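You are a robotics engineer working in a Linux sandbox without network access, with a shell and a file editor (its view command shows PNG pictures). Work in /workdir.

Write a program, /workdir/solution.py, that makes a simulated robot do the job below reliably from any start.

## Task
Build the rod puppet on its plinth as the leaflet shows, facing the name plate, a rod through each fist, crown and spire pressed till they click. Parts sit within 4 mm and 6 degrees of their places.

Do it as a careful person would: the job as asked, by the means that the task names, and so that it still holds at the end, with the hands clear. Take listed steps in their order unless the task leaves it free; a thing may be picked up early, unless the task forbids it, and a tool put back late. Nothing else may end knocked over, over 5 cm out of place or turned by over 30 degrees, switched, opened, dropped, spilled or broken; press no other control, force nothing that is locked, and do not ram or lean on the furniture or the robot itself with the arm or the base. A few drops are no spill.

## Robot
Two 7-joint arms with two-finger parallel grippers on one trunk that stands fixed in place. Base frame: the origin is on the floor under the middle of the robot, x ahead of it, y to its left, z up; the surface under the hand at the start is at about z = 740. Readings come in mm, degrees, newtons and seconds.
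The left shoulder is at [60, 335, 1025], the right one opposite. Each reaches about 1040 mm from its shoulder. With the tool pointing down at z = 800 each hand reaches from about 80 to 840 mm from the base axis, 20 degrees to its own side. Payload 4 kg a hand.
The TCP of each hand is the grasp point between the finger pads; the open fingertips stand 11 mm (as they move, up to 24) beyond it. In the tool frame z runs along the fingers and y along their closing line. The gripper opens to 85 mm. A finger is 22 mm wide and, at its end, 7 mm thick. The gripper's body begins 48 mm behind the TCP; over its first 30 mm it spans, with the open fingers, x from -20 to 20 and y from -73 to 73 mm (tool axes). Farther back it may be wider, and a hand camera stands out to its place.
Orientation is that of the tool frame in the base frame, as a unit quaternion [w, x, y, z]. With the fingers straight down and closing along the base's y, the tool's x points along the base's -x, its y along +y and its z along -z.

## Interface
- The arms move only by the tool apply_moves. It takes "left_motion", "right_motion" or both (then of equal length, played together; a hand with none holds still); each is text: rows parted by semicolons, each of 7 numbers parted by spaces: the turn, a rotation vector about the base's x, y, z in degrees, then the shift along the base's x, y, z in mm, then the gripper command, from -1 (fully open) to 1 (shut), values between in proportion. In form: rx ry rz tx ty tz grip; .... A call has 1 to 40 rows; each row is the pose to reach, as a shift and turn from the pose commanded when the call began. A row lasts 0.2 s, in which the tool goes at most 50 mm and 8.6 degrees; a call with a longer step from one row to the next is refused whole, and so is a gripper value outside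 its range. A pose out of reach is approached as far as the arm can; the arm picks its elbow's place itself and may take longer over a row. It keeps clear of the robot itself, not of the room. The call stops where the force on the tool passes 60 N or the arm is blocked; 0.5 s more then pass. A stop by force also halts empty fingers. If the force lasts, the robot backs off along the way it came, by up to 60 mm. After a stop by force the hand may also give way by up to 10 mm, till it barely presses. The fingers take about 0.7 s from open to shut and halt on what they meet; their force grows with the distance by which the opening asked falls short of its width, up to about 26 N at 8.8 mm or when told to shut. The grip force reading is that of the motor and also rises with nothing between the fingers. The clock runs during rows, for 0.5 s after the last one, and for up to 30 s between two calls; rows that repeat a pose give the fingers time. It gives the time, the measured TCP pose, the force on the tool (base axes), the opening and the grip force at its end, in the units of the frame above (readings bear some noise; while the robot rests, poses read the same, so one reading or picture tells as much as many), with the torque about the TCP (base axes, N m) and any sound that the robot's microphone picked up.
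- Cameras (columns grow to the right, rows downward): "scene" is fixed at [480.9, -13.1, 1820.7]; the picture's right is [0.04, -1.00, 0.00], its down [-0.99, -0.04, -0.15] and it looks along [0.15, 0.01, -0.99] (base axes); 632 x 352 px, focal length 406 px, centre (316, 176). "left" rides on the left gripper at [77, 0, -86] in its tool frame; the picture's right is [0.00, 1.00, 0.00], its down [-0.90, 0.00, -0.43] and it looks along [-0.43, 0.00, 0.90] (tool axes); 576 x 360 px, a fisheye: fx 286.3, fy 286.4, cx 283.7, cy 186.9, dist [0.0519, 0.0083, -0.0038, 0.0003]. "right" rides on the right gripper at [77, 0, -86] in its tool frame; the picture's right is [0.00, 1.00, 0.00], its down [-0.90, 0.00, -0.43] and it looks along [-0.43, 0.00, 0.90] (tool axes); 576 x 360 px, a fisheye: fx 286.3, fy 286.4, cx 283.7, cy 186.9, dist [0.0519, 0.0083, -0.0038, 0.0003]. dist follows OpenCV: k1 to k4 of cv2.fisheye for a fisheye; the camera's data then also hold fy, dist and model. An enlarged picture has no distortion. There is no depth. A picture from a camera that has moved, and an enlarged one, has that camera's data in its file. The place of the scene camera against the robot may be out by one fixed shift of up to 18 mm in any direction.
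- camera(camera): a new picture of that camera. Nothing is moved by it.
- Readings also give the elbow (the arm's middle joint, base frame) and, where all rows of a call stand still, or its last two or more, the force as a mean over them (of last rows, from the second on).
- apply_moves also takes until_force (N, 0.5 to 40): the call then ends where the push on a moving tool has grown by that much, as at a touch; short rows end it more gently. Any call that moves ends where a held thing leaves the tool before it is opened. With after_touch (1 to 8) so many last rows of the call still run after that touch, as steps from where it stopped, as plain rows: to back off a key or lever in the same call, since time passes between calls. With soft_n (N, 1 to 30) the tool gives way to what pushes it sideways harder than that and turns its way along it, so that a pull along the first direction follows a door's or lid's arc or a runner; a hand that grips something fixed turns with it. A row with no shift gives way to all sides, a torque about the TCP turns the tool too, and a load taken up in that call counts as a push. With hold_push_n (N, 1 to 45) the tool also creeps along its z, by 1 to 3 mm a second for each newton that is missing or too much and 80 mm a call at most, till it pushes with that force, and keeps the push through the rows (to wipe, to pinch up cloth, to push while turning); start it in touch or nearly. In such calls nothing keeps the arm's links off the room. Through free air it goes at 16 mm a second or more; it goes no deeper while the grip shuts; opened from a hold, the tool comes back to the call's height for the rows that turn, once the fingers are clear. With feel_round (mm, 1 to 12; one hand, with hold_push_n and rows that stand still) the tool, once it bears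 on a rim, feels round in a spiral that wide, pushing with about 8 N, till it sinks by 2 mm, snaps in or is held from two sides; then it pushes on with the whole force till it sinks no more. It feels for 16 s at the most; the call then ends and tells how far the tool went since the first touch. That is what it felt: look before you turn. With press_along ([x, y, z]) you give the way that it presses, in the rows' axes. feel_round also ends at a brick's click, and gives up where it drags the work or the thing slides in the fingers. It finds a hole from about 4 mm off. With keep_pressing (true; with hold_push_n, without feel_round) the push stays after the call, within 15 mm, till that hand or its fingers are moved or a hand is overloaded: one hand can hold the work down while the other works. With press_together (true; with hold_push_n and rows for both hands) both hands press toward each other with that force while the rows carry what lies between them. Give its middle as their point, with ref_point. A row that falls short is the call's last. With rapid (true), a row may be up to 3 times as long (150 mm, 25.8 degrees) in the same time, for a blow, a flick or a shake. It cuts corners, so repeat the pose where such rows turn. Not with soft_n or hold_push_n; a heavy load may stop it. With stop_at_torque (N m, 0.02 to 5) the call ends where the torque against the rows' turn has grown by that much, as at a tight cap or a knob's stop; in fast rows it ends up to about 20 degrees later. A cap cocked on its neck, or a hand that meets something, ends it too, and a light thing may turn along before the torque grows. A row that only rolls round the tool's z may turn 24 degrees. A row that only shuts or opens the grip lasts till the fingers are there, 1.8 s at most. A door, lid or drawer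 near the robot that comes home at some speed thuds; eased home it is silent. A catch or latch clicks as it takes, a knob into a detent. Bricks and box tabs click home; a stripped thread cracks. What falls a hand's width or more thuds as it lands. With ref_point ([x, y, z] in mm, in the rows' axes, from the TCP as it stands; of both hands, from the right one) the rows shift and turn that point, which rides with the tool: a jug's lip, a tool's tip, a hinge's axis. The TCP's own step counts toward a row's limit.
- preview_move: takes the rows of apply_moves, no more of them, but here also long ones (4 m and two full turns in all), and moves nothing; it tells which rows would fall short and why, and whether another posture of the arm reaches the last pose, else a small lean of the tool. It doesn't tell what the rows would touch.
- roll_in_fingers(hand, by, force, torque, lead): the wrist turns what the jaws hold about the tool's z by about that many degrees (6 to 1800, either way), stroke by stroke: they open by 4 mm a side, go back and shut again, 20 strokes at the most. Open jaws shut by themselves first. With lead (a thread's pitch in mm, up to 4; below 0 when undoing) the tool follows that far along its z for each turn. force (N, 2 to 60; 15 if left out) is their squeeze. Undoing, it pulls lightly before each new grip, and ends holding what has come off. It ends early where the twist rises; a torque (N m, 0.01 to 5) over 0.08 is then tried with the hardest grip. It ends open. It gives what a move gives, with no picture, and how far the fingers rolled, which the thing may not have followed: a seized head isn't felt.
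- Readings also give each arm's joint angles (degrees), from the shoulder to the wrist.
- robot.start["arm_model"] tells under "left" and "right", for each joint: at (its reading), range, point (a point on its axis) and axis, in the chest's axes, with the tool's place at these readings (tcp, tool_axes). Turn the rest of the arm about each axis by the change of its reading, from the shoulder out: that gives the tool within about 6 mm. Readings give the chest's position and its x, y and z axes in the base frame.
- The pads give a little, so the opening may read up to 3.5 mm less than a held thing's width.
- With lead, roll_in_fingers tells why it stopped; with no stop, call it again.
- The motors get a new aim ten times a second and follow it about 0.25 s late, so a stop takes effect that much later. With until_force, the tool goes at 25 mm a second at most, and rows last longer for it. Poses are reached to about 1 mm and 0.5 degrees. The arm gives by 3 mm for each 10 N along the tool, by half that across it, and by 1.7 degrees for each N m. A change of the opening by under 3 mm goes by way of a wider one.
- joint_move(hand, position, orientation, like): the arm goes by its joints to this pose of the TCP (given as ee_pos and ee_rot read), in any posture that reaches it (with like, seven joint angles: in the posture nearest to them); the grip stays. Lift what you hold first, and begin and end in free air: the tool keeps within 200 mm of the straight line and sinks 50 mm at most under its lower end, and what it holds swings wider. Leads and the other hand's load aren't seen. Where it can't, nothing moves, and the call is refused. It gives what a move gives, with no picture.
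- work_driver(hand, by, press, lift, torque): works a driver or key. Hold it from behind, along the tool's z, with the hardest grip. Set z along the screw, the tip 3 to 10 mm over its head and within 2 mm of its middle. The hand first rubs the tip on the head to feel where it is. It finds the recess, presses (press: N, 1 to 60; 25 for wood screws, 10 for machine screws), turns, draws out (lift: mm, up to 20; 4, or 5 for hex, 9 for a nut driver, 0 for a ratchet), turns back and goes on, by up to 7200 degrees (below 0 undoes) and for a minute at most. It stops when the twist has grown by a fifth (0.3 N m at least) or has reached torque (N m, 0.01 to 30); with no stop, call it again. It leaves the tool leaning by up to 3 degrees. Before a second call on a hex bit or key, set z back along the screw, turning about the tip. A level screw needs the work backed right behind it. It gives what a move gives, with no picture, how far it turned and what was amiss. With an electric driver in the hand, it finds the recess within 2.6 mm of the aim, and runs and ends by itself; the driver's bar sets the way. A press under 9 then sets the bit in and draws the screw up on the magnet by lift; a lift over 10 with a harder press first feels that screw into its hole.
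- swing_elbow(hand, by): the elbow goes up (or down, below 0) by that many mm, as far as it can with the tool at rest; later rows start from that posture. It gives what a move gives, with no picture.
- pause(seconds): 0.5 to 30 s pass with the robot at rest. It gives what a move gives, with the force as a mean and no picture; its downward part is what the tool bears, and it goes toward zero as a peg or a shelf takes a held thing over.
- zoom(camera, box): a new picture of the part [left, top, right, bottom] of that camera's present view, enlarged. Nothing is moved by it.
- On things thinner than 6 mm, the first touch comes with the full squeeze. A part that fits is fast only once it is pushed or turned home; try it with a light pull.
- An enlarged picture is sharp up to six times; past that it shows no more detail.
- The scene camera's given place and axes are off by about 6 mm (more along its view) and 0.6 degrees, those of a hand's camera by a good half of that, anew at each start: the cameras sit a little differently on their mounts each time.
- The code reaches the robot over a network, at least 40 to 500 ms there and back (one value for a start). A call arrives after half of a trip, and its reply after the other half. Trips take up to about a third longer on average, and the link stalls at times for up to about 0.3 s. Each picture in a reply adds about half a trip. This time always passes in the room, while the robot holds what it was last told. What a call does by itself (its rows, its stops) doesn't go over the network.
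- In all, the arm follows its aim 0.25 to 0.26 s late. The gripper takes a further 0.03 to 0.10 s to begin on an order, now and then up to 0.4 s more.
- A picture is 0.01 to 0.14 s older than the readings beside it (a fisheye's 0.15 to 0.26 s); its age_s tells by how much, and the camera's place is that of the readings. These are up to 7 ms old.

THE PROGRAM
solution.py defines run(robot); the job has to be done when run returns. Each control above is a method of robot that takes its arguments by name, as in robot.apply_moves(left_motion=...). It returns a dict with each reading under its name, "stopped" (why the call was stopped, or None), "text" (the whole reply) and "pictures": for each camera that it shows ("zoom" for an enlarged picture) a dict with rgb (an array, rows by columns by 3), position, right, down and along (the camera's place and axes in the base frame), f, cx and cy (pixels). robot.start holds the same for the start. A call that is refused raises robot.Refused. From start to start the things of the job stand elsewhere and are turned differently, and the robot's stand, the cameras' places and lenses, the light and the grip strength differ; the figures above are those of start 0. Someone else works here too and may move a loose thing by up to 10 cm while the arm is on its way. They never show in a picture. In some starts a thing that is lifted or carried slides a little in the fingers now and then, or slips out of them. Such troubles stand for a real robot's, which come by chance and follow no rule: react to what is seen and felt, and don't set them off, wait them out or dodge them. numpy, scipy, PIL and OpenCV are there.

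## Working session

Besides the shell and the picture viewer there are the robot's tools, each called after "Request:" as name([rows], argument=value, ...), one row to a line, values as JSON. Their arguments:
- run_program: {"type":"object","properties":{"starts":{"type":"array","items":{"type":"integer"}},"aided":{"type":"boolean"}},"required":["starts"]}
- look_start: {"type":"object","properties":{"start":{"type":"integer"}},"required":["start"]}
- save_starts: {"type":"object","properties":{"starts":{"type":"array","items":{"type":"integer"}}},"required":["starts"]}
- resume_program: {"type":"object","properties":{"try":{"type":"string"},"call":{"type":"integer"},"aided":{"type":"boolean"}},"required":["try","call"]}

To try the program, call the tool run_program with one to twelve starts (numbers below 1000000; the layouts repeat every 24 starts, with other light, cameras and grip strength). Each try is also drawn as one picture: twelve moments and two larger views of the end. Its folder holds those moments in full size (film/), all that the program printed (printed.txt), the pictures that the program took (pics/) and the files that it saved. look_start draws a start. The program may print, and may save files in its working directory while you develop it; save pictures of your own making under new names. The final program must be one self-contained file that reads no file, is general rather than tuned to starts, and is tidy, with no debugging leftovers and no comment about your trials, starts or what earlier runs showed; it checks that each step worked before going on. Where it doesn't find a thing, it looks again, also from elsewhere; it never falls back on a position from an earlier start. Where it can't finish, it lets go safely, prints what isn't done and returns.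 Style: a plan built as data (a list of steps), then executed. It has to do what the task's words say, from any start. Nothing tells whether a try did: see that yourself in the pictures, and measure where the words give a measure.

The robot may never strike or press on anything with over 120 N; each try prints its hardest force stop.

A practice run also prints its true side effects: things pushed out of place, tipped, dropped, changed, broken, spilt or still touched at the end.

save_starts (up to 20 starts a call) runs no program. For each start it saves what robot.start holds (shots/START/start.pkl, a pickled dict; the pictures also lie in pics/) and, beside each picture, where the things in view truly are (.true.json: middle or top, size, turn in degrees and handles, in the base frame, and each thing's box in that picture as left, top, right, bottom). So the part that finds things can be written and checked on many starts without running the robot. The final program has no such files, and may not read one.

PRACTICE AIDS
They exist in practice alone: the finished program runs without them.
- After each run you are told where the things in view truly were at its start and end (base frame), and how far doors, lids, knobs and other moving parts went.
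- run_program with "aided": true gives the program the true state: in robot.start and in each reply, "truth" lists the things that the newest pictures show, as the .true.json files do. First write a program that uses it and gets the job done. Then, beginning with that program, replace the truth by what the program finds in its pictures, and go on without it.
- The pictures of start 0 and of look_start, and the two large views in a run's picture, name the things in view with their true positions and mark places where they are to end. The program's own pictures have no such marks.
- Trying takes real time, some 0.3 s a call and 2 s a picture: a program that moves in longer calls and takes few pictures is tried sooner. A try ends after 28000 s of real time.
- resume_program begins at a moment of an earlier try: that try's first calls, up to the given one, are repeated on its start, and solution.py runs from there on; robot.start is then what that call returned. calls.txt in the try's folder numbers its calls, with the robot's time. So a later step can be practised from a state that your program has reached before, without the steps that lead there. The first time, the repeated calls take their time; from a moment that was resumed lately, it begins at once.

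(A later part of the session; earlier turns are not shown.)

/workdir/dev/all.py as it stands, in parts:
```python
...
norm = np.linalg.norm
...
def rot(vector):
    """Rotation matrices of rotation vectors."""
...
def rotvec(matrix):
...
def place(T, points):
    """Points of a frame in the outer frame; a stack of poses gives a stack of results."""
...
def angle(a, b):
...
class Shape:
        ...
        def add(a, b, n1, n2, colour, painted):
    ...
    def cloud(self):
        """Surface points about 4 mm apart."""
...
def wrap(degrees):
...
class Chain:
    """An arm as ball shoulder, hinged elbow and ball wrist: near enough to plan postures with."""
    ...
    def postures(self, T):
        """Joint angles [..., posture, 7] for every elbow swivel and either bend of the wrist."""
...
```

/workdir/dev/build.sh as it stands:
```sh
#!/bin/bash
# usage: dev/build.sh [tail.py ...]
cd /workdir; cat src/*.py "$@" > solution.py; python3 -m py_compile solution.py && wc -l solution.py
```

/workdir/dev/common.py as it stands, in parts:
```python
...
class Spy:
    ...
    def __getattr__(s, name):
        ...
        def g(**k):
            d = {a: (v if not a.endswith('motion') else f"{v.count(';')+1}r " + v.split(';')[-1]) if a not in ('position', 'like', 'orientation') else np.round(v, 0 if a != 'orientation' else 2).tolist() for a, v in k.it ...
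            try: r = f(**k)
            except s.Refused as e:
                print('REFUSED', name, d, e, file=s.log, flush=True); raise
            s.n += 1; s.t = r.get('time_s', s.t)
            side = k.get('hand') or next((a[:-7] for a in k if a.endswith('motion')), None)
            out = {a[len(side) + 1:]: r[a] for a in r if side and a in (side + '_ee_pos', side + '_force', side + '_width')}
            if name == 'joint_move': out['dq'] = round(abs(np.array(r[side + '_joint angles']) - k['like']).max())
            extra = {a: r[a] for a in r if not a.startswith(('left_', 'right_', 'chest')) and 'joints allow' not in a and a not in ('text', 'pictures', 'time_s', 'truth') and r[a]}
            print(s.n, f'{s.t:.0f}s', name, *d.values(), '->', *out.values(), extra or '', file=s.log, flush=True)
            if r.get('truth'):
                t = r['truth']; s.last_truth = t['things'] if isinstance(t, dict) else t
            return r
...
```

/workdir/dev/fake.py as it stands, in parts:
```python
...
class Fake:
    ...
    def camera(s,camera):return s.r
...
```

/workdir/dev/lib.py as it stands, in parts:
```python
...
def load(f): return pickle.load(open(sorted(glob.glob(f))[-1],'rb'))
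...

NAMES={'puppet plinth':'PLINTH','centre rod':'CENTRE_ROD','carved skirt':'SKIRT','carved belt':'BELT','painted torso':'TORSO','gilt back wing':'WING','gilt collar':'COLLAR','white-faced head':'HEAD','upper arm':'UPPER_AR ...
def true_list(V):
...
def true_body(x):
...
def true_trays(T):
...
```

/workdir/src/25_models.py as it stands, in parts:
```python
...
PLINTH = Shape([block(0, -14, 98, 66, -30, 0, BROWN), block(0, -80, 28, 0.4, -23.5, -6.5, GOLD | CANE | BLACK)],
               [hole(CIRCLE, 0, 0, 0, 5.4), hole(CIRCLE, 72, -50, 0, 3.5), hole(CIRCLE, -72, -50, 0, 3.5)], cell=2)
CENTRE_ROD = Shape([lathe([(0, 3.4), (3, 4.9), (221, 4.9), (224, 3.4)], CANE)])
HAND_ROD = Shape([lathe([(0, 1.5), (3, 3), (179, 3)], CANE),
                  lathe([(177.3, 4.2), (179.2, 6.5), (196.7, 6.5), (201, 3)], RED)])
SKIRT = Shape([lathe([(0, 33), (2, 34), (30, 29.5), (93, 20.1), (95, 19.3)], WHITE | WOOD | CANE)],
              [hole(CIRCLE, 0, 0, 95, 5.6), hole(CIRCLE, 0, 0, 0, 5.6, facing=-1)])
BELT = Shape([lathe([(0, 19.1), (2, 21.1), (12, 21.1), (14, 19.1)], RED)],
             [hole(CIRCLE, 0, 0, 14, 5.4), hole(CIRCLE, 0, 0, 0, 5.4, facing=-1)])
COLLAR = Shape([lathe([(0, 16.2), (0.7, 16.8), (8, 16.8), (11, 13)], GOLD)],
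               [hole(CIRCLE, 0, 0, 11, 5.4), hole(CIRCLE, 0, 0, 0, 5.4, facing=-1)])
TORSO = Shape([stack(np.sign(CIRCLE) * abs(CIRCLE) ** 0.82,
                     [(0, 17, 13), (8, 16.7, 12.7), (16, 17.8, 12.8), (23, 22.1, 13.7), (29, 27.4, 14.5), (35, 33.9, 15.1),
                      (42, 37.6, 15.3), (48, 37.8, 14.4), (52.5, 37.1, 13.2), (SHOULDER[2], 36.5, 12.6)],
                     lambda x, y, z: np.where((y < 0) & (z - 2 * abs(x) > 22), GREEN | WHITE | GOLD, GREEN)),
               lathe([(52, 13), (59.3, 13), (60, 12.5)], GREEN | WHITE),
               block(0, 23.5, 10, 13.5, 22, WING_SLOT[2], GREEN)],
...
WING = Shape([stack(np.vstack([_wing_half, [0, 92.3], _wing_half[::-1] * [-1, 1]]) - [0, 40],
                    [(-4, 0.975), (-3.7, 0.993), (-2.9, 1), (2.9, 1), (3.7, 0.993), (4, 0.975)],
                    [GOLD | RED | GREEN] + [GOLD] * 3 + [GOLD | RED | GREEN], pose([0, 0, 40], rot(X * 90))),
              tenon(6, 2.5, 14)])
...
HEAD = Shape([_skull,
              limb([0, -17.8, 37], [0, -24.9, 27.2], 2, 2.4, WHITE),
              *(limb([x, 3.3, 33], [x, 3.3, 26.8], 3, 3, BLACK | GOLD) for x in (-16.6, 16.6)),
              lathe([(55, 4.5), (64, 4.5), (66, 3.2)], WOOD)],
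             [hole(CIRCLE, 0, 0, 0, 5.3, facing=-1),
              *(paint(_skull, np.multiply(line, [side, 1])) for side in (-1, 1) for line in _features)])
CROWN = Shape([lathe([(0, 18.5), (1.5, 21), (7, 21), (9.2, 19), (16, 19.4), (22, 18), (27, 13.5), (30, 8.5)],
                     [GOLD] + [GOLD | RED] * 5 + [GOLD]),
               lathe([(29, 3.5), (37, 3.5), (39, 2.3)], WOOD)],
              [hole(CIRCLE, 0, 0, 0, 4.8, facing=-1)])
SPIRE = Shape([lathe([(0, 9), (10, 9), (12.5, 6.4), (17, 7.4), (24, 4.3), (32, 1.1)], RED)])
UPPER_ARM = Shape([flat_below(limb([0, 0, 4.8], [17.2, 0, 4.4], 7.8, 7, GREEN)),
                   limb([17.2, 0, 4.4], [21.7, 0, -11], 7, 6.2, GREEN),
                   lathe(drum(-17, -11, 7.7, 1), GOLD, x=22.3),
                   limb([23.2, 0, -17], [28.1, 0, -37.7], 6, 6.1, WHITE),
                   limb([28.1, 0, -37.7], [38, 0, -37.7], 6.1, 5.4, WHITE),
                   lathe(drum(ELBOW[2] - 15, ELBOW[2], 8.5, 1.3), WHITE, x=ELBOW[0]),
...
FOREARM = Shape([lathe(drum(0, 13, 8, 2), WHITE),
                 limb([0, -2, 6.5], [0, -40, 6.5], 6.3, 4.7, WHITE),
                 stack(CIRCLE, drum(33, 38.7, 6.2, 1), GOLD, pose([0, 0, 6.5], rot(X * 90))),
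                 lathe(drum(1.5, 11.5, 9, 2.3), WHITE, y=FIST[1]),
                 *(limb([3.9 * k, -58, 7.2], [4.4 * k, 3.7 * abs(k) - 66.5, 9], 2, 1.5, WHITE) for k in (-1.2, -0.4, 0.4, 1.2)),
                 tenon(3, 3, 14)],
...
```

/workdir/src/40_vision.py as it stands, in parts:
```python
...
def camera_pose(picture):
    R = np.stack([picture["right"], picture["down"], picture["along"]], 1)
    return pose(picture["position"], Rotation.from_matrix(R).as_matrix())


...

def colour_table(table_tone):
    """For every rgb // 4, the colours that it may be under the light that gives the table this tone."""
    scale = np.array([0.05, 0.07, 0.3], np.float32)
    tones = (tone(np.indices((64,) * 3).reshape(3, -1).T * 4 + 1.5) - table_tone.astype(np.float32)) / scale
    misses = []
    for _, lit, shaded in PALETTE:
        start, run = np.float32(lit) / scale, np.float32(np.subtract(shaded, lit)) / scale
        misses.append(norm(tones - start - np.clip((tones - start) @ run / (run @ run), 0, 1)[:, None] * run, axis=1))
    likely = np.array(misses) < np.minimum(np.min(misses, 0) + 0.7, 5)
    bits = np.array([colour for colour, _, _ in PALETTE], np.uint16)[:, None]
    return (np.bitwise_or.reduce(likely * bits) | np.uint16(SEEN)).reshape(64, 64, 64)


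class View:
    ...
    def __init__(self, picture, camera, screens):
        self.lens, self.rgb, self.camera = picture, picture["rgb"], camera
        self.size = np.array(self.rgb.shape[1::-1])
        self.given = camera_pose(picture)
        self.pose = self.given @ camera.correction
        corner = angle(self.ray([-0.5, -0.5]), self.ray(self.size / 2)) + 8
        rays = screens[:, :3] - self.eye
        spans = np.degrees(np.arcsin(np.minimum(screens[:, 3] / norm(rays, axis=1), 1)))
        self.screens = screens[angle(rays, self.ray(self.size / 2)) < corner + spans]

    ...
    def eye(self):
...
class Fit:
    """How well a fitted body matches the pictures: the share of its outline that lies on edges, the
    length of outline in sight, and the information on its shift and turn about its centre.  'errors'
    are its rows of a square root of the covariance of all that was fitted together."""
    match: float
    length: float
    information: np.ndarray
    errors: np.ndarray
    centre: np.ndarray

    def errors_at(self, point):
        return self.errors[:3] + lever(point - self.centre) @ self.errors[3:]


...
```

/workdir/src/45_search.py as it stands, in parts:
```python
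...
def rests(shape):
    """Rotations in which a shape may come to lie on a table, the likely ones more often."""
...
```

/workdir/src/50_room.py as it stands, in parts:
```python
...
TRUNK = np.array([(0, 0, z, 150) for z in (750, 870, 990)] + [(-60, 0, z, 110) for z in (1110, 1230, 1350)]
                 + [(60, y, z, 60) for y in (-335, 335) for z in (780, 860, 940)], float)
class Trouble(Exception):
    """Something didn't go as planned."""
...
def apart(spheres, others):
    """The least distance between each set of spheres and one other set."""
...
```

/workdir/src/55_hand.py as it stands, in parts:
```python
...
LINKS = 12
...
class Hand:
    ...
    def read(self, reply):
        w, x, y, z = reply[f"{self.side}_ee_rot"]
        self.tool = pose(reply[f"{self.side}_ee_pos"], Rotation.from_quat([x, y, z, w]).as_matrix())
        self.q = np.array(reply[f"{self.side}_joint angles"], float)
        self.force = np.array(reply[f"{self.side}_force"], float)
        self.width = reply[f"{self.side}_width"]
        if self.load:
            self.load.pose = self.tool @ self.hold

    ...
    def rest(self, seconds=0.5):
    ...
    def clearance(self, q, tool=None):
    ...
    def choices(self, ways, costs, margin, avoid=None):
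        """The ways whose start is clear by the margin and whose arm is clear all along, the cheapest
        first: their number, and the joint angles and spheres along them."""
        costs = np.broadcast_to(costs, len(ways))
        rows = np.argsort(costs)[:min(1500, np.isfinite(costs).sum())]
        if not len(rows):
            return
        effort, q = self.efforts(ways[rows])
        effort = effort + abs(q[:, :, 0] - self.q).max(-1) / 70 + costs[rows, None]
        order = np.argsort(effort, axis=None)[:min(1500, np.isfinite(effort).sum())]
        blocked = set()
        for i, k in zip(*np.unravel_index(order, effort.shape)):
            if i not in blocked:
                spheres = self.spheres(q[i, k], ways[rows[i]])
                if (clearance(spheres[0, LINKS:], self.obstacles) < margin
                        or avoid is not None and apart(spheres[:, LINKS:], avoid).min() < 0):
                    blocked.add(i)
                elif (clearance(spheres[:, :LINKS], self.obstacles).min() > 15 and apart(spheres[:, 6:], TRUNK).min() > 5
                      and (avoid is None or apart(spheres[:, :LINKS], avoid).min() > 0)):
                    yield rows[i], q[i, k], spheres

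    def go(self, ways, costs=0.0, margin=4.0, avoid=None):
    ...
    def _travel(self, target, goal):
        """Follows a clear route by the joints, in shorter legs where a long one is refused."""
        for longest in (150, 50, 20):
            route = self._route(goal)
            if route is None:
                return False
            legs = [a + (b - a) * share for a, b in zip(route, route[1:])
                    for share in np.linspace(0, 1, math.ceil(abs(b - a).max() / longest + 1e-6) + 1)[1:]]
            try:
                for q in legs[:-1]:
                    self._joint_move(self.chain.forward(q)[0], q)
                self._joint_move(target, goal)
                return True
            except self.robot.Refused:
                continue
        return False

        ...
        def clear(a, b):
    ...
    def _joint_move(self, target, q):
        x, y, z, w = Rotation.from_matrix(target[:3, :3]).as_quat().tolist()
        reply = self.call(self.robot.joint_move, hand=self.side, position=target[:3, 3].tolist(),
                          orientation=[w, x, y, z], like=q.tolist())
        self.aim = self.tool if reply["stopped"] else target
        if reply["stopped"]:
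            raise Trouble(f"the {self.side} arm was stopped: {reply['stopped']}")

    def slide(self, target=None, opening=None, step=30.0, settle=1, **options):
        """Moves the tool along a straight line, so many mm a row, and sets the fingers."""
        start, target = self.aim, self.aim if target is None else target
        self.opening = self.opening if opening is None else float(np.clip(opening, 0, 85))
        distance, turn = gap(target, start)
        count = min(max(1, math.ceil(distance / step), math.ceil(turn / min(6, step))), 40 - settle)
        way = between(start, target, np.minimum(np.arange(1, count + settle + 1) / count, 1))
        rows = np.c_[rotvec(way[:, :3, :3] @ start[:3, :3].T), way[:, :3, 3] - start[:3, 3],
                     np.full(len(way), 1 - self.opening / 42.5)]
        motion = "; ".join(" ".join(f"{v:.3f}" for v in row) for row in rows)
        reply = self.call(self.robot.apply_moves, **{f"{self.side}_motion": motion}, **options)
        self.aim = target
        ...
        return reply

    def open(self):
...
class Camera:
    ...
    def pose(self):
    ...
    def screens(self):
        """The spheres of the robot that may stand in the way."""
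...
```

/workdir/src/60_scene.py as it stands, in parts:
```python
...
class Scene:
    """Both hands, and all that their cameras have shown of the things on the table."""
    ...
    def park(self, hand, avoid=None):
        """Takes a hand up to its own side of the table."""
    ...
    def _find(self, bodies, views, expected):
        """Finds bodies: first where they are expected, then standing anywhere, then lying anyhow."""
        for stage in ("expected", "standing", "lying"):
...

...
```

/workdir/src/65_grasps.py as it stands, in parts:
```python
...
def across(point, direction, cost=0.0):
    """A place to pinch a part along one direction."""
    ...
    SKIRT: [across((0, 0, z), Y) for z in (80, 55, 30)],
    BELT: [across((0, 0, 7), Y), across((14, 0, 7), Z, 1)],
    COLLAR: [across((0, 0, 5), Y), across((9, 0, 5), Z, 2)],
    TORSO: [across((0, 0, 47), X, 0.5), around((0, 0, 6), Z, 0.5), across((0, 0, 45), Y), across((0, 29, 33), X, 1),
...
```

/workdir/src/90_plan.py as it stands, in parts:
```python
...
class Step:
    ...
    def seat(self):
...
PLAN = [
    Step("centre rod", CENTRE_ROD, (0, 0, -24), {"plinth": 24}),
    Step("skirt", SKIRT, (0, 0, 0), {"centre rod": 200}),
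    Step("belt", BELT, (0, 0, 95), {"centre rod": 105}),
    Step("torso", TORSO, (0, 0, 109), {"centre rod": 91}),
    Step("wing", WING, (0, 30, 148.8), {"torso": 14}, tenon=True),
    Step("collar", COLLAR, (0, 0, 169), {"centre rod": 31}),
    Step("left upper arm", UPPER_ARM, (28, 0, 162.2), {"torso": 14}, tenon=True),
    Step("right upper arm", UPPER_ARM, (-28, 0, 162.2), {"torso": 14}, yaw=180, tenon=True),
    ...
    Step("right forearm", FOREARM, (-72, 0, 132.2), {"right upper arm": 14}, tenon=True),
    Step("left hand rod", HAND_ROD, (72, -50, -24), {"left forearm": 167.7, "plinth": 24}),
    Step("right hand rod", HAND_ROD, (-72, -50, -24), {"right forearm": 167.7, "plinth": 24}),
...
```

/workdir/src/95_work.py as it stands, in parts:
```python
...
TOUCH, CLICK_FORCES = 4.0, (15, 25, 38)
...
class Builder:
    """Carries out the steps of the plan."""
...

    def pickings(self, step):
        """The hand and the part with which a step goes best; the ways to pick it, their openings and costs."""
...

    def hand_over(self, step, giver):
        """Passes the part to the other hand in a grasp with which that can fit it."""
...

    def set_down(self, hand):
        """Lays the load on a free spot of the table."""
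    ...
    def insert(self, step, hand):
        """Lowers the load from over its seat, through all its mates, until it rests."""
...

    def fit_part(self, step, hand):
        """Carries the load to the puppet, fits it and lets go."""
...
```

```bash
cd /workdir; cat > dev/tail.py <<'E'

# ---------------------------------------------------------------- development tail (not in the final program)
import pickle, time, os, json, resource, traceback
np.set_printoptions(suppress=True, linewidth=200, precision=2)
TRUE_NAMES = {'puppet plinth': PLINTH, 'centre rod': CENTRE_ROD, 'carved skirt': SKIRT, 'carved belt': BELT, 'painted torso': TORSO, 'gilt back wing': WING, 'gilt collar': COLLAR, 'white-faced head': HEAD, 'upper arm': UPPER_ARM, 'forearm': FOREARM, 'hand rod': HAND_ROD, 'gilt crown': CROWN, 'crown spire': SPIRE}
class Spy:
    def __init__(s, robot):
        s._r = robot; s.start = robot.start; s.Refused = robot.Refused; s.log = open('log.txt', 'w'); s.n = 0; s.t = 0; s.last_truth = None; s.t0 = time.time()
    def note(s, *a):
        print('   #', *a, file=s.log, flush=True)
    def __getattr__(s, name):
        f = getattr(s._r, name)
        def g(**k):
            d = {a: (v if not a.endswith('motion') else f"{v.count(';')+1}r " + ' '.join(f'{float(x):.1f}' for x in v.split(';')[-1].split())) if a not in ('position', 'like', 'orientation') else np.round(v, 0 if a != 'orientation' else 2).tolist() for a, v in k.items()}
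            try: r = f(**k)
            except s.Refused as e:
                s.n += 1
                print('REFUSED', name, *d.values(), e, file=s.log, flush=True); raise
            s.n += 1; s.t = r.get('time_s', s.t)
            side = k.get('hand') or next((a[:-7] for a in k if a.endswith('motion')), None)
            out = {a[len(side) + 1:]: r[a] for a in r if side and a in (side + '_ee_pos', side + '_force', side + '_width')}
            if name == 'pause': out = {a: r[a] for a in ('left_force', 'right_force')}
            if name == 'joint_move': out['dq'] = round(abs(np.array(r[side + '_joint angles']) - k['like']).max())
            extra = {a: r[a] for a in r if not a.startswith(('left_', 'right_', 'chest')) and 'joints allow' not in a and a not in ('text', 'pictures', 'time_s', 'truth') and r[a]}
            print(s.n, f'{s.t:.0f}s', name, (side or '')[:1].upper() if name == 'apply_moves' else '', *d.values(), '->', *out.values(), extra or '', file=s.log, flush=True)
            if any(w in r['text'] for w in ('click', 'thud', 'crack')) and not extra: s.note('TEXT', r['text'][-300:])
            if r.get('truth'):
                t = r['truth']; s.last_truth = t['things'] if isinstance(t, dict) else t
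            return r
        return g
def pack(v, **extra):
    p = dict(v.lens); p['rgb'] = cv2.imencode('.png', v.rgb)[1]
    return dict(picture=p, camera=v.camera.hand.side, screens=v.screens.astype('f4'), correction=v.camera.correction, **extra)
def against_truth(robot, b):
    near = [x for x in robot.last_truth or [] if TRUE_NAMES.get(x['name']) is b.shape]
    if not near or b.pose is None: return ''
    x = min(near, key=lambda x: norm(b.centre - x['centre']))
    yaw = '' if b.shape.round else f" yaw{wrap(np.degrees(np.arctan2(b.pose[1, 0], b.pose[0, 0])) - x['yaw']):+.0f}"
    return f"E={np.round(b.centre - x['centre'], 1)}{yaw} tilt {angle(b.pose[:3, 2], Z):.0f}/{x['tilt']}"
def instrument(robot):
    os.makedirs('looks', exist_ok=True); count = [0]
    locate = Scene.locate
    def spy_locate(scene, spreads, views):
        before = {b.name: b.pose for b in scene.known}
        out = locate(scene, spreads, views); count[0] += 1
        pickle.dump(dict(views=[pack(v) for v in views], before=before, spreads={b.name: r for b, r in spreads.items()}, tools={h.side: h.tool for h in scene.hands}, loads={h.side: h.load and h.load.name for h in scene.hands}, after={b.name: b.pose for b in spreads}, truth=robot.last_truth), open(f'looks/{count[0]:03}.pkl', 'wb'))
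        for b, f in out.items():
            if b.name != 'plinth' or f.match < .7 or norm(b.centre - place(before[b.name], b.shape.centre)) > 1:
                robot.note(f"look {count[0]}: {b.name} m={f.match:.2f} L={f.length:.0f} d={np.round(b.centre - place(before[b.name], b.shape.centre), 1)} r={np.round(rotvec(b.pose[:3, :3] @ before[b.name][:3, :3].T), 1)}", against_truth(robot, b))
        return out
    Scene.locate = spy_locate
    missed = Scene.missed
    def spy_missed(scene, views, bodies):
        out = missed(scene, views, bodies)
        if out:
            count[0] += 1
            pickle.dump(dict(views=[pack(v) for v in views], before={b.name: b.pose for b in scene.known}, truth=robot.last_truth), open(f'looks/{count[0]:03}.pkl', 'wb'))
            robot.note(f'look {count[0]}: MISSED', [(b.name, against_truth(robot, b)) for b in out])
        return out
    Scene.missed = spy_missed
    pictures = Scene._pictures; visits = []
    def visit(*a):
        V = pictures(*a); visits.append([pack(v) for v in V]); return V
    Scene._pictures = staticmethod(visit)
    survey = Scene.survey
    def spy_survey(scene, *a, **k):
        visits.clear()
        try: return survey(scene, *a, **k)
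        finally:
            pickle.dump(dict(visits=visits, truth=robot.last_truth, after={b.name: b.pose for b in scene.things}), open(f'visits{scene.surveys if scene.surveys > 1 else ""}.pkl', 'wb')); visits.clear()
            robot.note('surveyed; missing:', [b.name for b in scene.things if b.pose is None])
    Scene.survey = spy_survey
    bid = Scene._bid
    def spy_bid(scene, evidence, body, hints, lying):
        q, T = bid(scene, evidence, body, hints, lying)
        if .35 < q < .65: robot.note('bid', body.name, 'hint' if hints else 'lying' if lying else 'standing', round(q, 2), T if T is None else T[:3, 3].round())
        return q, T
    Scene._bid = spy_bid
    def traced(cls, name):
        plain = getattr(cls, name)
        def g(self, *a, **k):
            c = time.process_time(); robot.note('>', name, *[getattr(x, 'side', None) or x.name for x in a if hasattr(x, 'side') or hasattr(x, 'name')])
            try: out = plain(self, *a, **k)
            except Exception as e:
                if not getattr(e, 'noted', 0): robot.note('!!', name, type(e).__name__, e); e.noted = 1
                raise
            finally:
                if time.process_time() - c > 4: robot.note('<', name, f'cpu {time.process_time() - c:.0f}')
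            if name == 'sight': robot.note(f'doubt {out[1]:.2f}')
            return out
        setattr(cls, name, g)
    for name in ('pickings', 'watch', 'grip', 'hand_over', 'set_down', 'sight', 'enter', 'press', 'fit_part', 'check', 'inspect'):
        if hasattr(Builder, name): traced(Builder, name)
    grip = Builder.grip
    def spy_grip(self, hand, part, grasp, width, *a, **k):
        robot.note(f'grasp at {grasp[:3, 3].round(0)} z={grasp[:3, 2]} y={grasp[:3, 1]} w={width:.1f}; world z={(part.pose @ grasp)[:3, 2]}')
        return grip(self, hand, part, grasp, width, *a, **k)
    Builder.grip = spy_grip
    carry_out = Builder.carry_out
    def spy_carry_out(self, step):
        sc = self.scene
        state = dict(n=robot.n, start={k: robot.start[k] for k in robot.start if k != 'truth'}, poses={b.name: b.pose for b in sc.things + [sc.unseen]}, built=[b.name for b in sc.built], table=sc.table, surveys=sc.surveys,
                     hands=[dict(aim=h.aim, opening=h.opening, correction=h.camera.correction, colour_table=h.camera.colour_table, extra=getattr(h, 'dev_state', None)) for h in sc.hands])
        pickle.dump(state, open(f'state_{PLAN.index(step):02}.pkl', 'wb'))
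        robot.note(f'===== {PLAN.index(step)} {step.name}  call {robot.n} sim {robot.t:.0f} real {time.time() - robot.t0:.0f} cpu {time.process_time():.0f} mem {resource.getrusage(0).ru_maxrss // 1024}')
        if PLAN.index(step) >= DEV.get('stop', 99): raise Trouble('dev stop')
        return carry_out(self, step)
    Builder.carry_out = spy_carry_out
DEV = json.load(open('/workdir/dev/dev.json')) if os.path.exists('/workdir/dev/dev.json') else {}
ATTEMPTS = DEV.get('attempts', ATTEMPTS)
_plain_run = run
def run(robot):
    resumed = robot.start.get('time_s', 0) > 0
    robot = Spy(robot); instrument(robot)
    try:
        if resumed:
            state = pickle.load(open(DEV['state'], 'rb')); now = robot.start; robot.start = state['start']; robot.n = state['n']
            init = Builder.__init__
            def restored(self, r):
                init(self, r); sc = self.scene
                for b in sc.things + [sc.unseen]: b.pose = state['poses'][b.name]
                sc.built = [self.bodies[n] for n in state['built']]; sc.table = state['table']; sc.surveys = state['surveys']
                for h, d in zip(sc.hands, state['hands']):
                    h.aim, h.opening, h.camera.correction, h.camera.colour_table = d['aim'], d['opening'], d['correction'], d['colour_table']
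                sc.hands[0].rest()
            Builder.__init__ = restored
            inner = Builder.carry_out
            Builder.carry_out = lambda self, step: None if step.name in state['built'] and self.bodies[step.name] in self.scene.built else inner(self, step)
        _plain_run(robot)
    except Exception:
        robot.note(traceback.format_exc()); print(traceback.format_exc()[-600:])
    robot.note(f'===== end call {robot.n} sim {robot.t:.0f} real {time.time() - robot.t0:.0f} cpu {time.process_time():.0f} mem {resource.getrusage(0).ru_maxrss // 1024}')
E
cat > dev/log.sh <<'E'
#!/bin/bash
# usage: dev/log.sh START|RUNDIR [tail lines] [width]
if [ -d "/workdir/runs/$1" ]; then d=/workdir/runs/$1; else d=$(ls -d /workdir/runs/*_start$1 | tail -1); fi
grep -v -e ' zoom' -e ' camera' $d/log.txt | sed -E 's/(joint_move +[a-z]+) \[[^]]*\] \[[^]]*\] \[[^]]*\]/\1/; s/\.0([], ])/\1/g; s/([0-9]\.[0-9][0-9])[0-9]+/\1/g; s/\{.stopped.: .the force on the tool changed by as much as was asked[^}]*\}/TOUCH/; s/apply_moves/mv/; s/joint_move/jm/; s/, /,/g; s/ +/ /g; s/\[ /[/g; s/-0 /0 /g' | tail -${2:-20} | cut -c1-${3:-200}
E
echo '{"attempts":3}' > dev/dev.json
dev/build.sh dev/tail.py
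```

```text
2228 solution.py
```

```bash
cd /workdir; cat > dev/fake.py <<'E'
# kinematic stand-in for the robot, to try planning offline
from lib import *
class Fake:
    class Refused(Exception): pass
    def __init__(s,n):
        s.start=load(f'shots/{n}/start.pkl');s.r=dict(s.start);s.ch={k:Chain(s.start['arm_model'][k],np.array(s.start['chest position'])) for k in('left','right')};s.r.update(time_s=0,stopped=None,text='click');s.moves=0;s.grip=None
    def set(s,side,T,q):
        x,y,z,w=Rotation.from_matrix(T[:3,:3]).as_quat();s.r={**s.r,side+'_ee_pos':T[:3,3].round(1).tolist(),side+'_ee_rot':[w,x,y,z],side+'_joint angles':list(q)}
    def joint_move(s,hand,position,orientation,like):
        w,x,y,z=orientation;s.r['time_s']+=1+abs(np.array(like)-s.r[hand+'_joint angles']).max()/18;s.moves+=1
        s.set(hand,pose(position,Rotation.from_quat([x,y,z,w]).as_matrix()),like);return s.r
    def pause(s,seconds):s.r['time_s']+=seconds;return s.r
    def camera(s,camera):return s.r
    def zoom(s,camera,box):return {**s.r,'pictures':{'zoom':s.start['pictures'][camera]}}
    def apply_moves(s,**k):
        side=next(a[:-7] for a in k if a.endswith('motion'));rows=k[side+'_motion'].split(';');r=np.array(rows[-1].split(),float)
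        w,x,y,z=s.r[side+'_ee_rot'];T=pose(np.array(s.r[side+'_ee_pos'])+r[3:6],rot(r[:3])@Rotation.from_quat([x,y,z,w]).as_matrix())
        Q=s.ch[side].postures(T);q=Q[norm(Q-s.r[side+'_joint angles'],axis=1).argmin()];s.set(side,T,q);s.r['time_s']+=.2*len(rows)+.5
        o=42.5*(1-r[6]);s.r[side+'_width']=o if o>0 else (s.r[side+'_width'] if s.shut(side) else s.grip);s.r[side+'_shut']=o==0
        return s.r
    def shut(s,side): return s.r.get(side+'_shut')
def truth_of(n):
    seen={}
    for f in glob.glob(f'shots/{n}/pics/*.true.json'):
        for x in json.load(open(f))['things']: seen[x['name']+str(x['centre'])]=x
    return list(seen.values())
def set_truth(scene,n):
    T=truth_of(n);rng=np.random.default_rng(n)
    for x in T:
        if x['name'] not in NAMES: continue
        t=true_body(x);b=next(b for b in scene.things if b.shape is t.shape and b.pose is None)
        if x['tilt']>10:
            R=rot(Z*x['yaw'])@rests(t.shape)[rng.integers(300)];p=np.array(x['centre'])-R@t.shape.centre
            p[2]=(740 if x['foot_top_z'][0]<752 else 760)-(t.shape.cloud@R[2]).min();t.pose=pose(p,R)
        b.pose=t.pose
    a,b=true_trays(T);scene.trays[1].pose,scene.trays[0].pose=a.pose,b.pose
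    scene.leaflet.pose=load('runs/015_start9/scene.pkl')['leaflet'] if 0 else LEAF
    scene.unseen.pose=None
    scene.table=ConvexHull(np.array([[420,-560],[1100,-660],[1200,480],[520,600.]])).equations
LEAF=pose([900,-60,740],rot(Z*-99))
E
python3 - <<'E'
import sys;sys.path.insert(0,'/workdir/dev')
from lib import *
d=load('runs/015_start9/scene.pkl');print(type(d), d.keys() if isinstance(d,dict) else len(d))
for k,v in d.items():
    if isinstance(v,dict):
        for a,T in v.items():
            if a in('leaflet',): print(a,T)
    else: print(k,v if k!='truth' else '')
E
```

```text
<class 'dict'> dict_keys(['poses', 'cams'])
leaflet [[ -0.15   0.99   0.   908.96]
 [ -0.99  -0.15  -0.   -58.72]
 [ -0.    -0.     1.   744.4 ]
 [  0.     0.     0.     1.  ]]
```

```bash
cd /workdir; cat > dev/smoke.py <<'E'
# plans the whole job on a kinematic robot with perfect vision
from fake import *
import lib,traceback
n=int(sys.argv[1]);robot=Fake(n);b=Builder(robot);sc=b.scene;set_truth(sc,n)
def locate(spreads,views): return {x:Fit(1,100,np.eye(6),np.eye(6)*.1,x.centre) for x in spreads}
sc.locate=locate;sc.missed=lambda *a:[];sc.pictures=lambda *a:[]
sc.survey=lambda *a:None
for h in sc.hands: sc.park(h)
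log=[]
grip=b.grip
def g(hand,part,grasp,width,*a,**k):
    robot.grip=width;log.append(f"{hand.side[0]} at{grasp[:3,3].round(0)} z{grasp[:3,2].round(1)} y{grasp[:3,1].round(1)} w{width:.0f}".replace('. ',' ').replace('  ',' '));return grip(hand,part,grasp,width,*a,**k)
b.grip=g
lib.ATTEMPTS=3
for step in PLAN:
    t=time.time();t0=robot.r['time_s'];log.clear()
    try: b.carry_out(step)
    except Trouble as e:
        print('FAILED',e);p=b.bodies[step.name];p.pose=b.seat(step);sc.built.append(p)
        for h in sc.hands:h.load=None
    print(f"{n} {step.name:16} cpu {time.time()-t:3.0f} sim {robot.r['time_s']-t0:4.0f}",' | '.join(log),flush=True)
import resource;print('total',robot.r['time_s'],'cpu',time.process_time(),'mem',resource.getrusage(0).ru_maxrss//1024)
E
sed -i 's/^LEAF=.*/LEAF=pose([909,-59,740],rot(Z*-99))/' dev/fake.py
timeout 550 python3 dev/smoke.py 9 2>&1 | tail -40
```

```text
9 centre rod       cpu  22 sim   43 l at[ 6 -6 121.] z[-0.5 0.5 -0.7] y[-0.7 -0.7 0 ] w10
9 skirt            cpu  14 sim   53 r at[ 1 0 56.] z[-0.9 -0 -0.5] y[-0 1 0.] w55
belt: the left hand finds no clear way
9 belt             cpu  12 sim   69 r at[ 0 0 25.] z[-0 -0 -1.] y[-0.7 0.7 0 ] w42 | l at[ 3 -3 7.] z[-0.7 0.7 0 ] y[0.7 0.7 0 ] w42
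9 torso            cpu   3 sim   44 l at[ 0 -2 50.] z[ 0  0.5 -0.9] y[ 1 -0 0.] w76
wing: the right hand finds no clear way
wing: the right hand finds no clear way
9 wing             cpu  32 sim   57 l at[ 0 -7 74.] z[-0  1 -0.3] y[ 1 -0 0.] w66
collar: no hand can pick up the collar
collar: no hand can pick up the collar
collar: no hand can pick up the collar
FAILED the collar couldn't be fitted
9 collar           cpu   1 sim    1 
9 left upper arm   cpu   6 sim   40 r at[ 49  0 -20.] z[-0.3 -0 -1 ] y[-0 1 0.] w17
right upper arm: the right hand finds no clear way
right upper arm: the right hand finds no clear way
9 right upper arm  cpu  24 sim   94 r at[27 0 4.] z[-0.3 -0 -1 ] y[-0 1 0.] w15 | l at[ 62  5 -38.] z[-1 -0.3 0 ] y[ 0 0 -1.] w15
9 left forearm     cpu   4 sim   44 r at[ -0 -53 19.] z[ 0  0.3 -1 ] y[ 1 -0 0.] w18
9 right forearm    cpu   1 sim   37 r at[ -0 -53 19.] z[ 0  0.3 -1 ] y[ 1 -0 0.] w18
9 left hand rod    cpu  13 sim   61 r at[ -2 -6 200.] z[ 0.1 0.5 -0.9] y[ 1 -0.3 0 ] w13
9 right hand rod   cpu   8 sim   62 r at[ -2 -6 200.] z[ 0.1 0.5 -0.9] y[ 1 -0.3 0 ] w13
9 head             cpu   4 sim   46 l at[ 0 -4 46.] z[ 0  0.9 -0.5] y[ 1 -0 0.] w39
crown: the crown doesn't sit in its place
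crown: the crown doesn't sit in its place
crown: the crown doesn't sit in its place
FAILED the crown couldn't be fitted
9 crown            cpu  20 sim  125 r at[-4 -8 31.] z[ 0.3 0.4 -0.9] y[-0.9 0.5 0 ] w41 | r at[-8 4 19.] z[ 0.4 -0.3 -0.9] y[-0.5 -0.9 -0 ] w42 | r at[-6 0 14.] z[ 0.5 0 -0.9] y[-0 -1 -0.] w42
9 spire            cpu  20 sim   52 l at[ 12 -12 26.] z[-0.6 0.6 -0.5] y[0.7 0.7 0 ] w18
total 835.5155558310896 cpu 185.38833742 mem 459
```

```bash
cd /workdir; python3 - <<'E'
import re
p='src/55_hand.py';s=open(p).read()
s=s.replace("""        order = np.argsort(effort, axis=None)[:min(1500, np.isfinite(effort).sum())]
        blocked = set()
        for i, k in zip(*np.unravel_index(order, effort.shape)):
            if i not in blocked:
                spheres = self.spheres(q[i, k], ways[rows[i]])
                if (clearance(spheres[0, LINKS:], self.obstacles) < margin
                        or avoid is not None and apart(spheres[:, LINKS:], avoid).min() < 0):
                    blocked.add(i)
                elif (clearance(spheres[:, :LINKS], self.obstacles).min() > 15 and apart(spheres[:, 6:], TRUNK).min() > 5
                      and (avoid is None or apart(spheres[:, :LINKS], avoid).min() > 0)):
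                    yield rows[i], q[i, k], spheres
""","""        order = np.argsort(effort, axis=None)[:np.isfinite(effort).sum()]
        failures = np.zeros(len(rows))
        for i, k in zip(*np.unravel_index(order, effort.shape)):
            if failures[i] < 8:
                spheres = self.spheres(q[i, k], ways[rows[i]])
                if (avoid is not None and apart(spheres[:, LINKS:], avoid).min() < 0
                        or clearance(spheres[0, LINKS:], self.obstacles) < margin):
                    failures[i] = np.inf
                elif (clearance(spheres[:, :LINKS], self.obstacles).min() > 15 and apart(spheres[:, 6:], TRUNK).min() > 5
                      and (avoid is None or apart(spheres[:, :LINKS], avoid).min() > 0)):
                    failures[i] += 4
                    yield rows[i], q[i, k], spheres
                else:
                    failures[i] += 1
""")
open(p,'w').write(s)
p='src/65_grasps.py';s=open(p).read()
s=s.replace("COLLAR: [across((0, 0, 5), Y), across((9, 0, 5), Z, 2)],","COLLAR: [across((0, 0, 5), Y), across((0, 0, 7), Y), across((9, 0, 5), Z, 2)],")
open(p,'w').write(s)
E
cat >> dev/smoke.py <<'E'
E
sed -i 's/^lib.ATTEMPTS=3/lib.ATTEMPTS=3;b.check=lambda s:setattr(b.bodies[s.name],"pose",b.seat(s))/' dev/smoke.py
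dev/build.sh dev/tail.py; (timeout 550 python3 dev/smoke.py 9 > /tmp/s9.txt 2>&1 &) ; timeout 550 python3 dev/smoke.py 5 > /tmp/s5.txt 2>&1; sleep 20; cat /tmp/s9.txt /tmp/s5.txt | cut -c1-200
```

```text
2231 solution.py
9 centre rod       cpu  22 sim   43 l at[ 6 -6 121.] z[-0.5 0.5 -0.7] y[-0.7 -0.7 0 ] w10
9 skirt            cpu  12 sim   53 r at[ 1 0 56.] z[-0.9 -0 -0.5] y[-0 1 0.] w55
belt: the left hand finds no clear way
belt: neither hand can fit the belt as it is held
belt: the left hand finds no clear way
FAILED the belt couldn't be fitted
9 belt             cpu   9 sim   47 r at[-0 0 25.] z[ 0 0 -1.] y[-0.7 0.7 0 ] w42 | l at[ 3 -3 7.] z[-0.7 0.7 0 ] y[0.7 0.7 0 ] w42
9 torso            cpu   2 sim   57 l at[ 0 -2 50.] z[ 0  0.5 -0.9] y[ 1 -0 0.] w76
9 wing             cpu   1 sim   38 l at[ 0 1 72.] z[-0  1 -0.3] y[ 1 -0 0.] w66
collar: the right hand finds no clear way
collar: the right hand finds no clear way
collar: the right hand finds no clear way
FAILED the collar couldn't be fitted
9 collar           cpu   9 sim   32 l at[ 0 0 26.] z[-0 -0 -1.] y[-0.9 0.5 0 ] w34
9 left upper arm   cpu   5 sim   46 r at[ 49  0 -20.] z[-0.3 -0 -1 ] y[-0 1 0.] w17
right upper arm: the left hand finds no clear way
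right upper arm: the left hand finds no clear way
right upper arm: the left hand finds no clear way
FAILED the right upper arm couldn't be fitted
9 right upper arm  cpu  17 sim   51 r at[27 0 4.] z[-0.3 -0 -1 ] y[-0 1 0.] w15 | l at[ 50 18 -38.] z[ 0 -1 0.] y[0 0 1.] w15
9 left forearm     cpu   4 sim   40 r at[ -0 -53 19.] z[ 0  0.3 -1 ] y[-1 0 0.] w18
9 right forearm    cpu   2 sim   37 r at[ -0 -53 19.] z[ 0  0.3 -1 ] y[-1 0 0.] w18
9 left hand rod    cpu  11 sim   48 r at[ -2 -6 200.] z[ 0.1 0.5 -0.9] y[-1  0.3 0 ] w13
9 right hand rod   cpu   6 sim   47 r at[ -2 -6 200.] z[ 0.1 0.5 -0.9] y[-1  0.3 0 ] w13
9 head             cpu   4 sim   44 l at[ 0 -2 48.] z[ 0  0.5 -0.9] y[ 1 -0 0.] w39
9 crown            cpu   5 sim   53 r at[ 2 -2 26.] z[-0.2 0.2 -1 ] y[0.7 0.7 0 ] w42
9 spire            cpu   2 sim   42 l at[ 8 -5 33.] z[-0.4 0.3 -0.9] y[-0.5 -0.9 0 ] w17
total 686.24554863345 cpu 109.2185921 mem 460
5 centre rod       cpu  20 sim   45 l at[ -0 -9 121.] z[ 0  0.7 -0.7] y[-1 0 0.] w10
5 skirt            cpu  13 sim   51 l at[-0 -1 56.] z[ 0  0.9 -0.5] y[ 1 -0 0.] w55
5 belt             cpu   8 sim   93 l at[ 0 0 25.] z[-0 0 -1.] y[0.9 0.5 0 ] w42 | r at[-12 -12 13.] z[0.7 0.7 0 ] y[-0.7 0.7 0 ] w42
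5 torso            cpu   2 sim   47 l at[-0 -2 50.] z[ 0  0.5 -0.9] y[-1 -0 0.] w76
5 wing             cpu   2 sim   39 l at[-0 1 72.] z[-0  1 -0.3] y[1 0 0.] w66
collar: the right hand finds no clear way
collar: the right hand finds no clear way
collar: the right hand finds no clear way
FAILED the collar couldn't be fitted
5 collar           cpu   9 sim   24 l at[ 0 0 26.] z[-0 -0 -1.] y[-0.9 0.5 0 ] w34
5 left upper arm   cpu   6 sim   53 r at[ 49  0 -20.] z[-0.3 -0 -1 ] y[-0 -1 0.] w17
right upper arm: no hand can pick up the right upper arm
right upper arm: no hand can pick up the right upper arm
right upper arm: no hand can pick up the right upper arm
FAILED the right upper arm couldn't be fitted
5 right upper arm  cpu   0 sim    1 
5 left forearm     cpu   3 sim   40 l at[ 0 -39  5.] z[ 0  1 -0.3] y[1 0 0.] w18
5 right forearm    cpu   2 sim   47 r at[ -0 -53 19.] z[ 0  0.3 -1 ] y[ 1 -0 0.] w18
5 left hand rod    cpu  16 sim   63 r at[ -2 -3 202.] z[ 0.1 0.2 -1 ] y[ 0.9 -0.5 0 ] w13
5 right hand rod   cpu   8 sim   57 r at[ -0 -6 200.] z[ 0  0.5 -0.9] y[ 1 -0 0.] w13
5 head             cpu   5 sim   46 l at[ 0 -4 46.] z[ 0  0.9 -0.5] y[-1 0 0.] w39
5 crown            cpu   5 sim   49 r at[-2 9 31.] z[ 0.1 -0.5 -0.9] y[1 0.3 0 ] w41
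5 spire            cpu   4 sim   42 l at[ 5 -8 33.] z[-0.3 0.4 -0.9] y[-0.9 -0.5 0 ] w17
total 701.8907407367578 cpu 102.830595134 mem 460
```

```bash
cd /workdir; python3 - <<'E'
p='src/65_grasps.py';s=open(p).read()
s=s.replace("BELT: [across((0, 0, 7), Y), across((14, 0, 7), Z, 1)],","BELT: [across((0, 0, 7), Y), across((0, 0, 9.5), Y), across((14, 0, 7), Z, 1)],")
s=s.replace("COLLAR: [across((0, 0, 5), Y), across((0, 0, 7), Y), across((9, 0, 5), Z, 2)],","COLLAR: [*(across((0, 0, z), Y) for z in (5, 7, 9.3)), across((9, 0, 5), Z, 2)],")
open(p,'w').write(s)
p='dev/smoke.py';s=open(p).read()
s=s.replace("for step in PLAN:\n","""att=b.attempt
def attempt(step):
    try: att(step)
    except Trouble as e: print('   ',type(e).__name__,'>'.join(f'{f.name}:{f.lineno}' for f in traceback.extract_tb(e.__traceback__)[2:]));raise
b.attempt=attempt
only=[int(a) for a in sys.argv[2].split(',')] if len(sys.argv)>2 else range(15)
for k,step in enumerate(PLAN):
    if k>max(only): break
    if k not in only:
        p=b.bodies[step.name];p.pose=b.seat(step);sc.built.append(p);continue
""")
open(p,'w').write(s)
E
(timeout 550 python3 dev/smoke.py 9 2,5,6,7 > /tmp/s9.txt 2>&1 &) ; timeout 550 python3 dev/smoke.py 5 2,5,6,7 > /tmp/s5.txt 2>&1; sleep 15; cat /tmp/s9.txt /tmp/s5.txt | cut -c1-200
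```

```text
9 belt             cpu  11 sim   49 r at[ 3 11 23.] z[-0.2 -0.8 -0.5] y[-1  0.3 0 ] w42
9 collar           cpu   5 sim   50 r at[-9 -9 23.] z[ 0.6 0.6 -0.5] y[ 0.7 -0.7 0 ] w34
    NoWay pick:1847>watch:1818>go:1156
left upper arm: the left hand finds no clear way
    NoWay pick:1847>watch:1818>go:1156
left upper arm: the left hand finds no clear way
    NoWay pick:1852>go:1156
left upper arm: the right hand finds no clear way
FAILED the left upper arm couldn't be fitted
9 left upper arm   cpu  52 sim    8 
5 belt             cpu  10 sim   50 l at[10 -6 23.] z[-0.7 0.4 -0.5] y[0.5 0.9 0 ] w42
5 collar           cpu   4 sim   46 r at[ -6 -11 23.] z[ 0.4 0.7 -0.5] y[ 0.9 -0.5 0 ] w34
    NoWay pick:1847>watch:1818>go:1156
left upper arm: the left hand finds no clear way
    NoWay pick:1847>watch:1818>go:1156
left upper arm: the left hand finds no clear way
    NoWay pick:1847>watch:1818>go:1156
left upper arm: the left hand finds no clear way
FAILED the left upper arm couldn't be fitted
5 left upper arm   cpu  60 sim    1 
    Lost pick:1842>pickings:1781
right upper arm: no hand can pick up the right upper arm
    Lost pick:1842>pickings:1781
right upper arm: no hand can pick up the right upper arm
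    Lost pick:1842>pickings:1781
right upper arm: no hand can pick up the right upper arm
FAILED the right upper arm couldn't be fitted
5 right upper arm  cpu   0 sim    0 
total 103.22890068660163 cpu 74.593177154 mem 460
```

```bash
cd /workdir; sed -i 's/^        p=b.bodies\[step.name\];p.pose=b.seat(step);sc.built.append(p);continue/        [sc.park(h) for h in sc.hands if norm(h.tool[:2,3]-sc.plinth.pose[:2,3])<250];p=b.bodies[step.name];p.pose=b.seat(step);sc.built.append(p);continue/' dev/smoke.py; dev/build.sh dev/tail.py
```

```text
2231 solution.py
```

Request:
run_program(starts=[9,3], aided=true)

```text
start 9: the program ran to its end; ended at 730 s after 378 calls; force stops 0; side effects: none; picture: runs/016_start9/film.png
truly, at the start (base frame, mm): puppet plinth middle [710.0, -63.0, 755.0], turned -100.0 degrees; centre rod middle [819.0, 116.0, 872.0], turned -103.0 degrees; carved skirt middle [608.0, 113.0, 787.0], turned -87.0 degrees; carved belt middle [514.0, -41.0, 747.0], turned -121.0 degrees; painted torso middle [785.0, 273.0, 790.0], turned -103.0 degrees; gilt back wing middle [853.0, 262.0, 799.0], turned -103.0 degrees; gilt collar middle [578.0, 297.0, 746.0], turned 46.0 degrees; white-faced head middle [746.0, 175.0, 793.0], turned -103.0 degrees; upper arm middle [760.0, -448.0, 795.0], turned -111.0 degrees; forearm middle [743.0, -286.0, 776.0], turned -111.0 degrees; hand rod middle [828.0, -319.0, 860.0], turned -111.0 degrees; upper arm middle [685.0, -419.0, 795.0], turned -111.0 degrees; forearm middle [721.0, -342.0, 776.0], turned -111.0 degrees; hand rod middle [805.0, -379.0, 860.0], turned -111.0 degrees; gilt crown middle [483.0, -125.0, 760.0], turned 54.0 degrees; crown spire middle [547.0,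 -341.0, 756.0], turned 126.0 degrees
truly, at the end (base frame, mm): puppet plinth middle [710.0, -63.0, 755.0], turned -100.0 degrees; centre rod middle [724.0, -66.0, 857.0], turned -121.0 degrees; carved skirt middle [724.0, -66.0, 817.0], turned -64.0 degrees; carved belt middle [725.0, -66.0, 872.0], turned -95.0 degrees; painted torso middle [735.0, -68.0, 909.0], turned -100.0 degrees; gilt back wing middle [851.0, 264.0, 799.0], turned -103.0 degrees; gilt collar middle [578.0, 297.0, 746.0], turned 46.0 degrees; white-faced head middle [746.0, 174.0, 793.0], turned -103.0 degrees; upper arm middle [760.0, -448.0, 795.0], turned -111.0 degrees; forearm middle [743.0, -286.0, 776.0], turned -111.0 degrees; hand rod middle [828.0, -319.0, 860.0], turned -111.0 degrees; upper arm middle [685.0, -419.0, 795.0], turned -111.0 degrees; forearm middle [721.0, -342.0, 776.0], turned -111.0 degrees; hand rod middle [805.0, -379.0, 860.0], turned -111.0 degrees; gilt crown middle [483.0, -125.0, 760.0], turned 54.0 degrees; crown spire middle [547.0, -341.0, 756.0], turned 126.0 degrees
torso: the torso sticks above its seat
wing: the right hand finds no clear way
wing: the fingers didn't close on the wing
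wing: the wing wasn't found
Stopped, as the wing couldn't be fitted.  Not done: wing, collar, left upper arm, right upper arm, left forearm, right forearm, left hand rod, right hand rod, head, crown, spire

start 3: the program ran to its end; ended at 486 s after 198 calls; force stops 0; side effects: none; picture: runs/016_start3/film.png
truly, at the start (base frame, mm): puppet plinth middle [694.0, -38.0, 755.0], turned -75.0 degrees; centre rod middle [830.0, 120.0, 872.0], turned -106.0 degrees; carved skirt middle [568.0, 133.0, 787.0], turned 25.0 degrees; carved belt middle [592.0, 284.0, 747.0], turned -115.0 degrees; painted torso middle [802.0, 278.0, 790.0], turned -106.0 degrees; gilt back wing middle [870.0, 265.0, 799.0], turned -106.0 degrees; gilt collar middle [524.0, 208.0, 746.0], turned 48.0 degrees; white-faced head middle [760.0, 181.0, 793.0], turned -106.0 degrees; upper arm middle [730.0, -460.0, 766.0], turned 45.0 degrees; forearm middle [666.0, -272.0, 776.0], turned -91.0 degrees; hand rod middle [757.0, -274.0, 860.0], turned -91.0 degrees; upper arm middle [649.0, -424.0, 792.0], turned -126.0 degrees; forearm middle [665.0, -332.0, 776.0], turned -91.0 degrees; hand rod middle [756.0, -339.0, 860.0], turned -91.0 degrees; gilt crown middle [478.0, -7.0, 760.0], turned -38.0 degrees; crown spire middle [542.0, -458.0, 756.0], turned -62.0 degrees
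truly, at the end (base frame, mm): puppet plinth middle [694.0, -38.0, 755.0], turned -75.0 degrees; centre rod middle [708.0, -35.0, 857.0], turned -134.0 degrees; carved skirt middle [550.0, -86.0, 787.0], turned 16.0 degrees; carved belt middle [592.0, 284.0, 747.0], turned -115.0 degrees; painted torso middle [803.0, 277.0, 790.0], turned -105.0 degrees; gilt back wing middle [871.0, 264.0, 799.0], turned -105.0 degrees; gilt collar middle [524.0, 208.0, 746.0], turned 48.0 degrees; white-faced head middle [760.0, 180.0, 793.0], turned -105.0 degrees; upper arm middle [730.0, -460.0, 766.0], turned 45.0 degrees; forearm middle [666.0, -272.0, 776.0], turned -91.0 degrees; hand rod middle [757.0, -274.0, 860.0], turned -91.0 degrees; upper arm middle [649.0, -424.0, 792.0], turned -126.0 degrees; forearm middle [665.0, -332.0, 776.0], turned -91.0 degrees; hand rod middle [756.0, -339.0, 860.0], turned -91.0 degrees; gilt crown middle [478.0, -7.0, 760.0], turned -38.0 degrees; crown spire middle [542.0, -458.0, 756.0], turned -62.0 degrees
centre rod: the plinth wasn't found
skirt: the skirt can't be made out
skirt: the right hand finds no clear way
skirt: the right hand finds no clear way
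Stopped, as the skirt couldn't be fitted.  Not done: skirt, belt, torso, wing, collar, left upper arm, right upper arm, left forearm, right forearm, left hand rod, right hand rod, head, crown, spire
```

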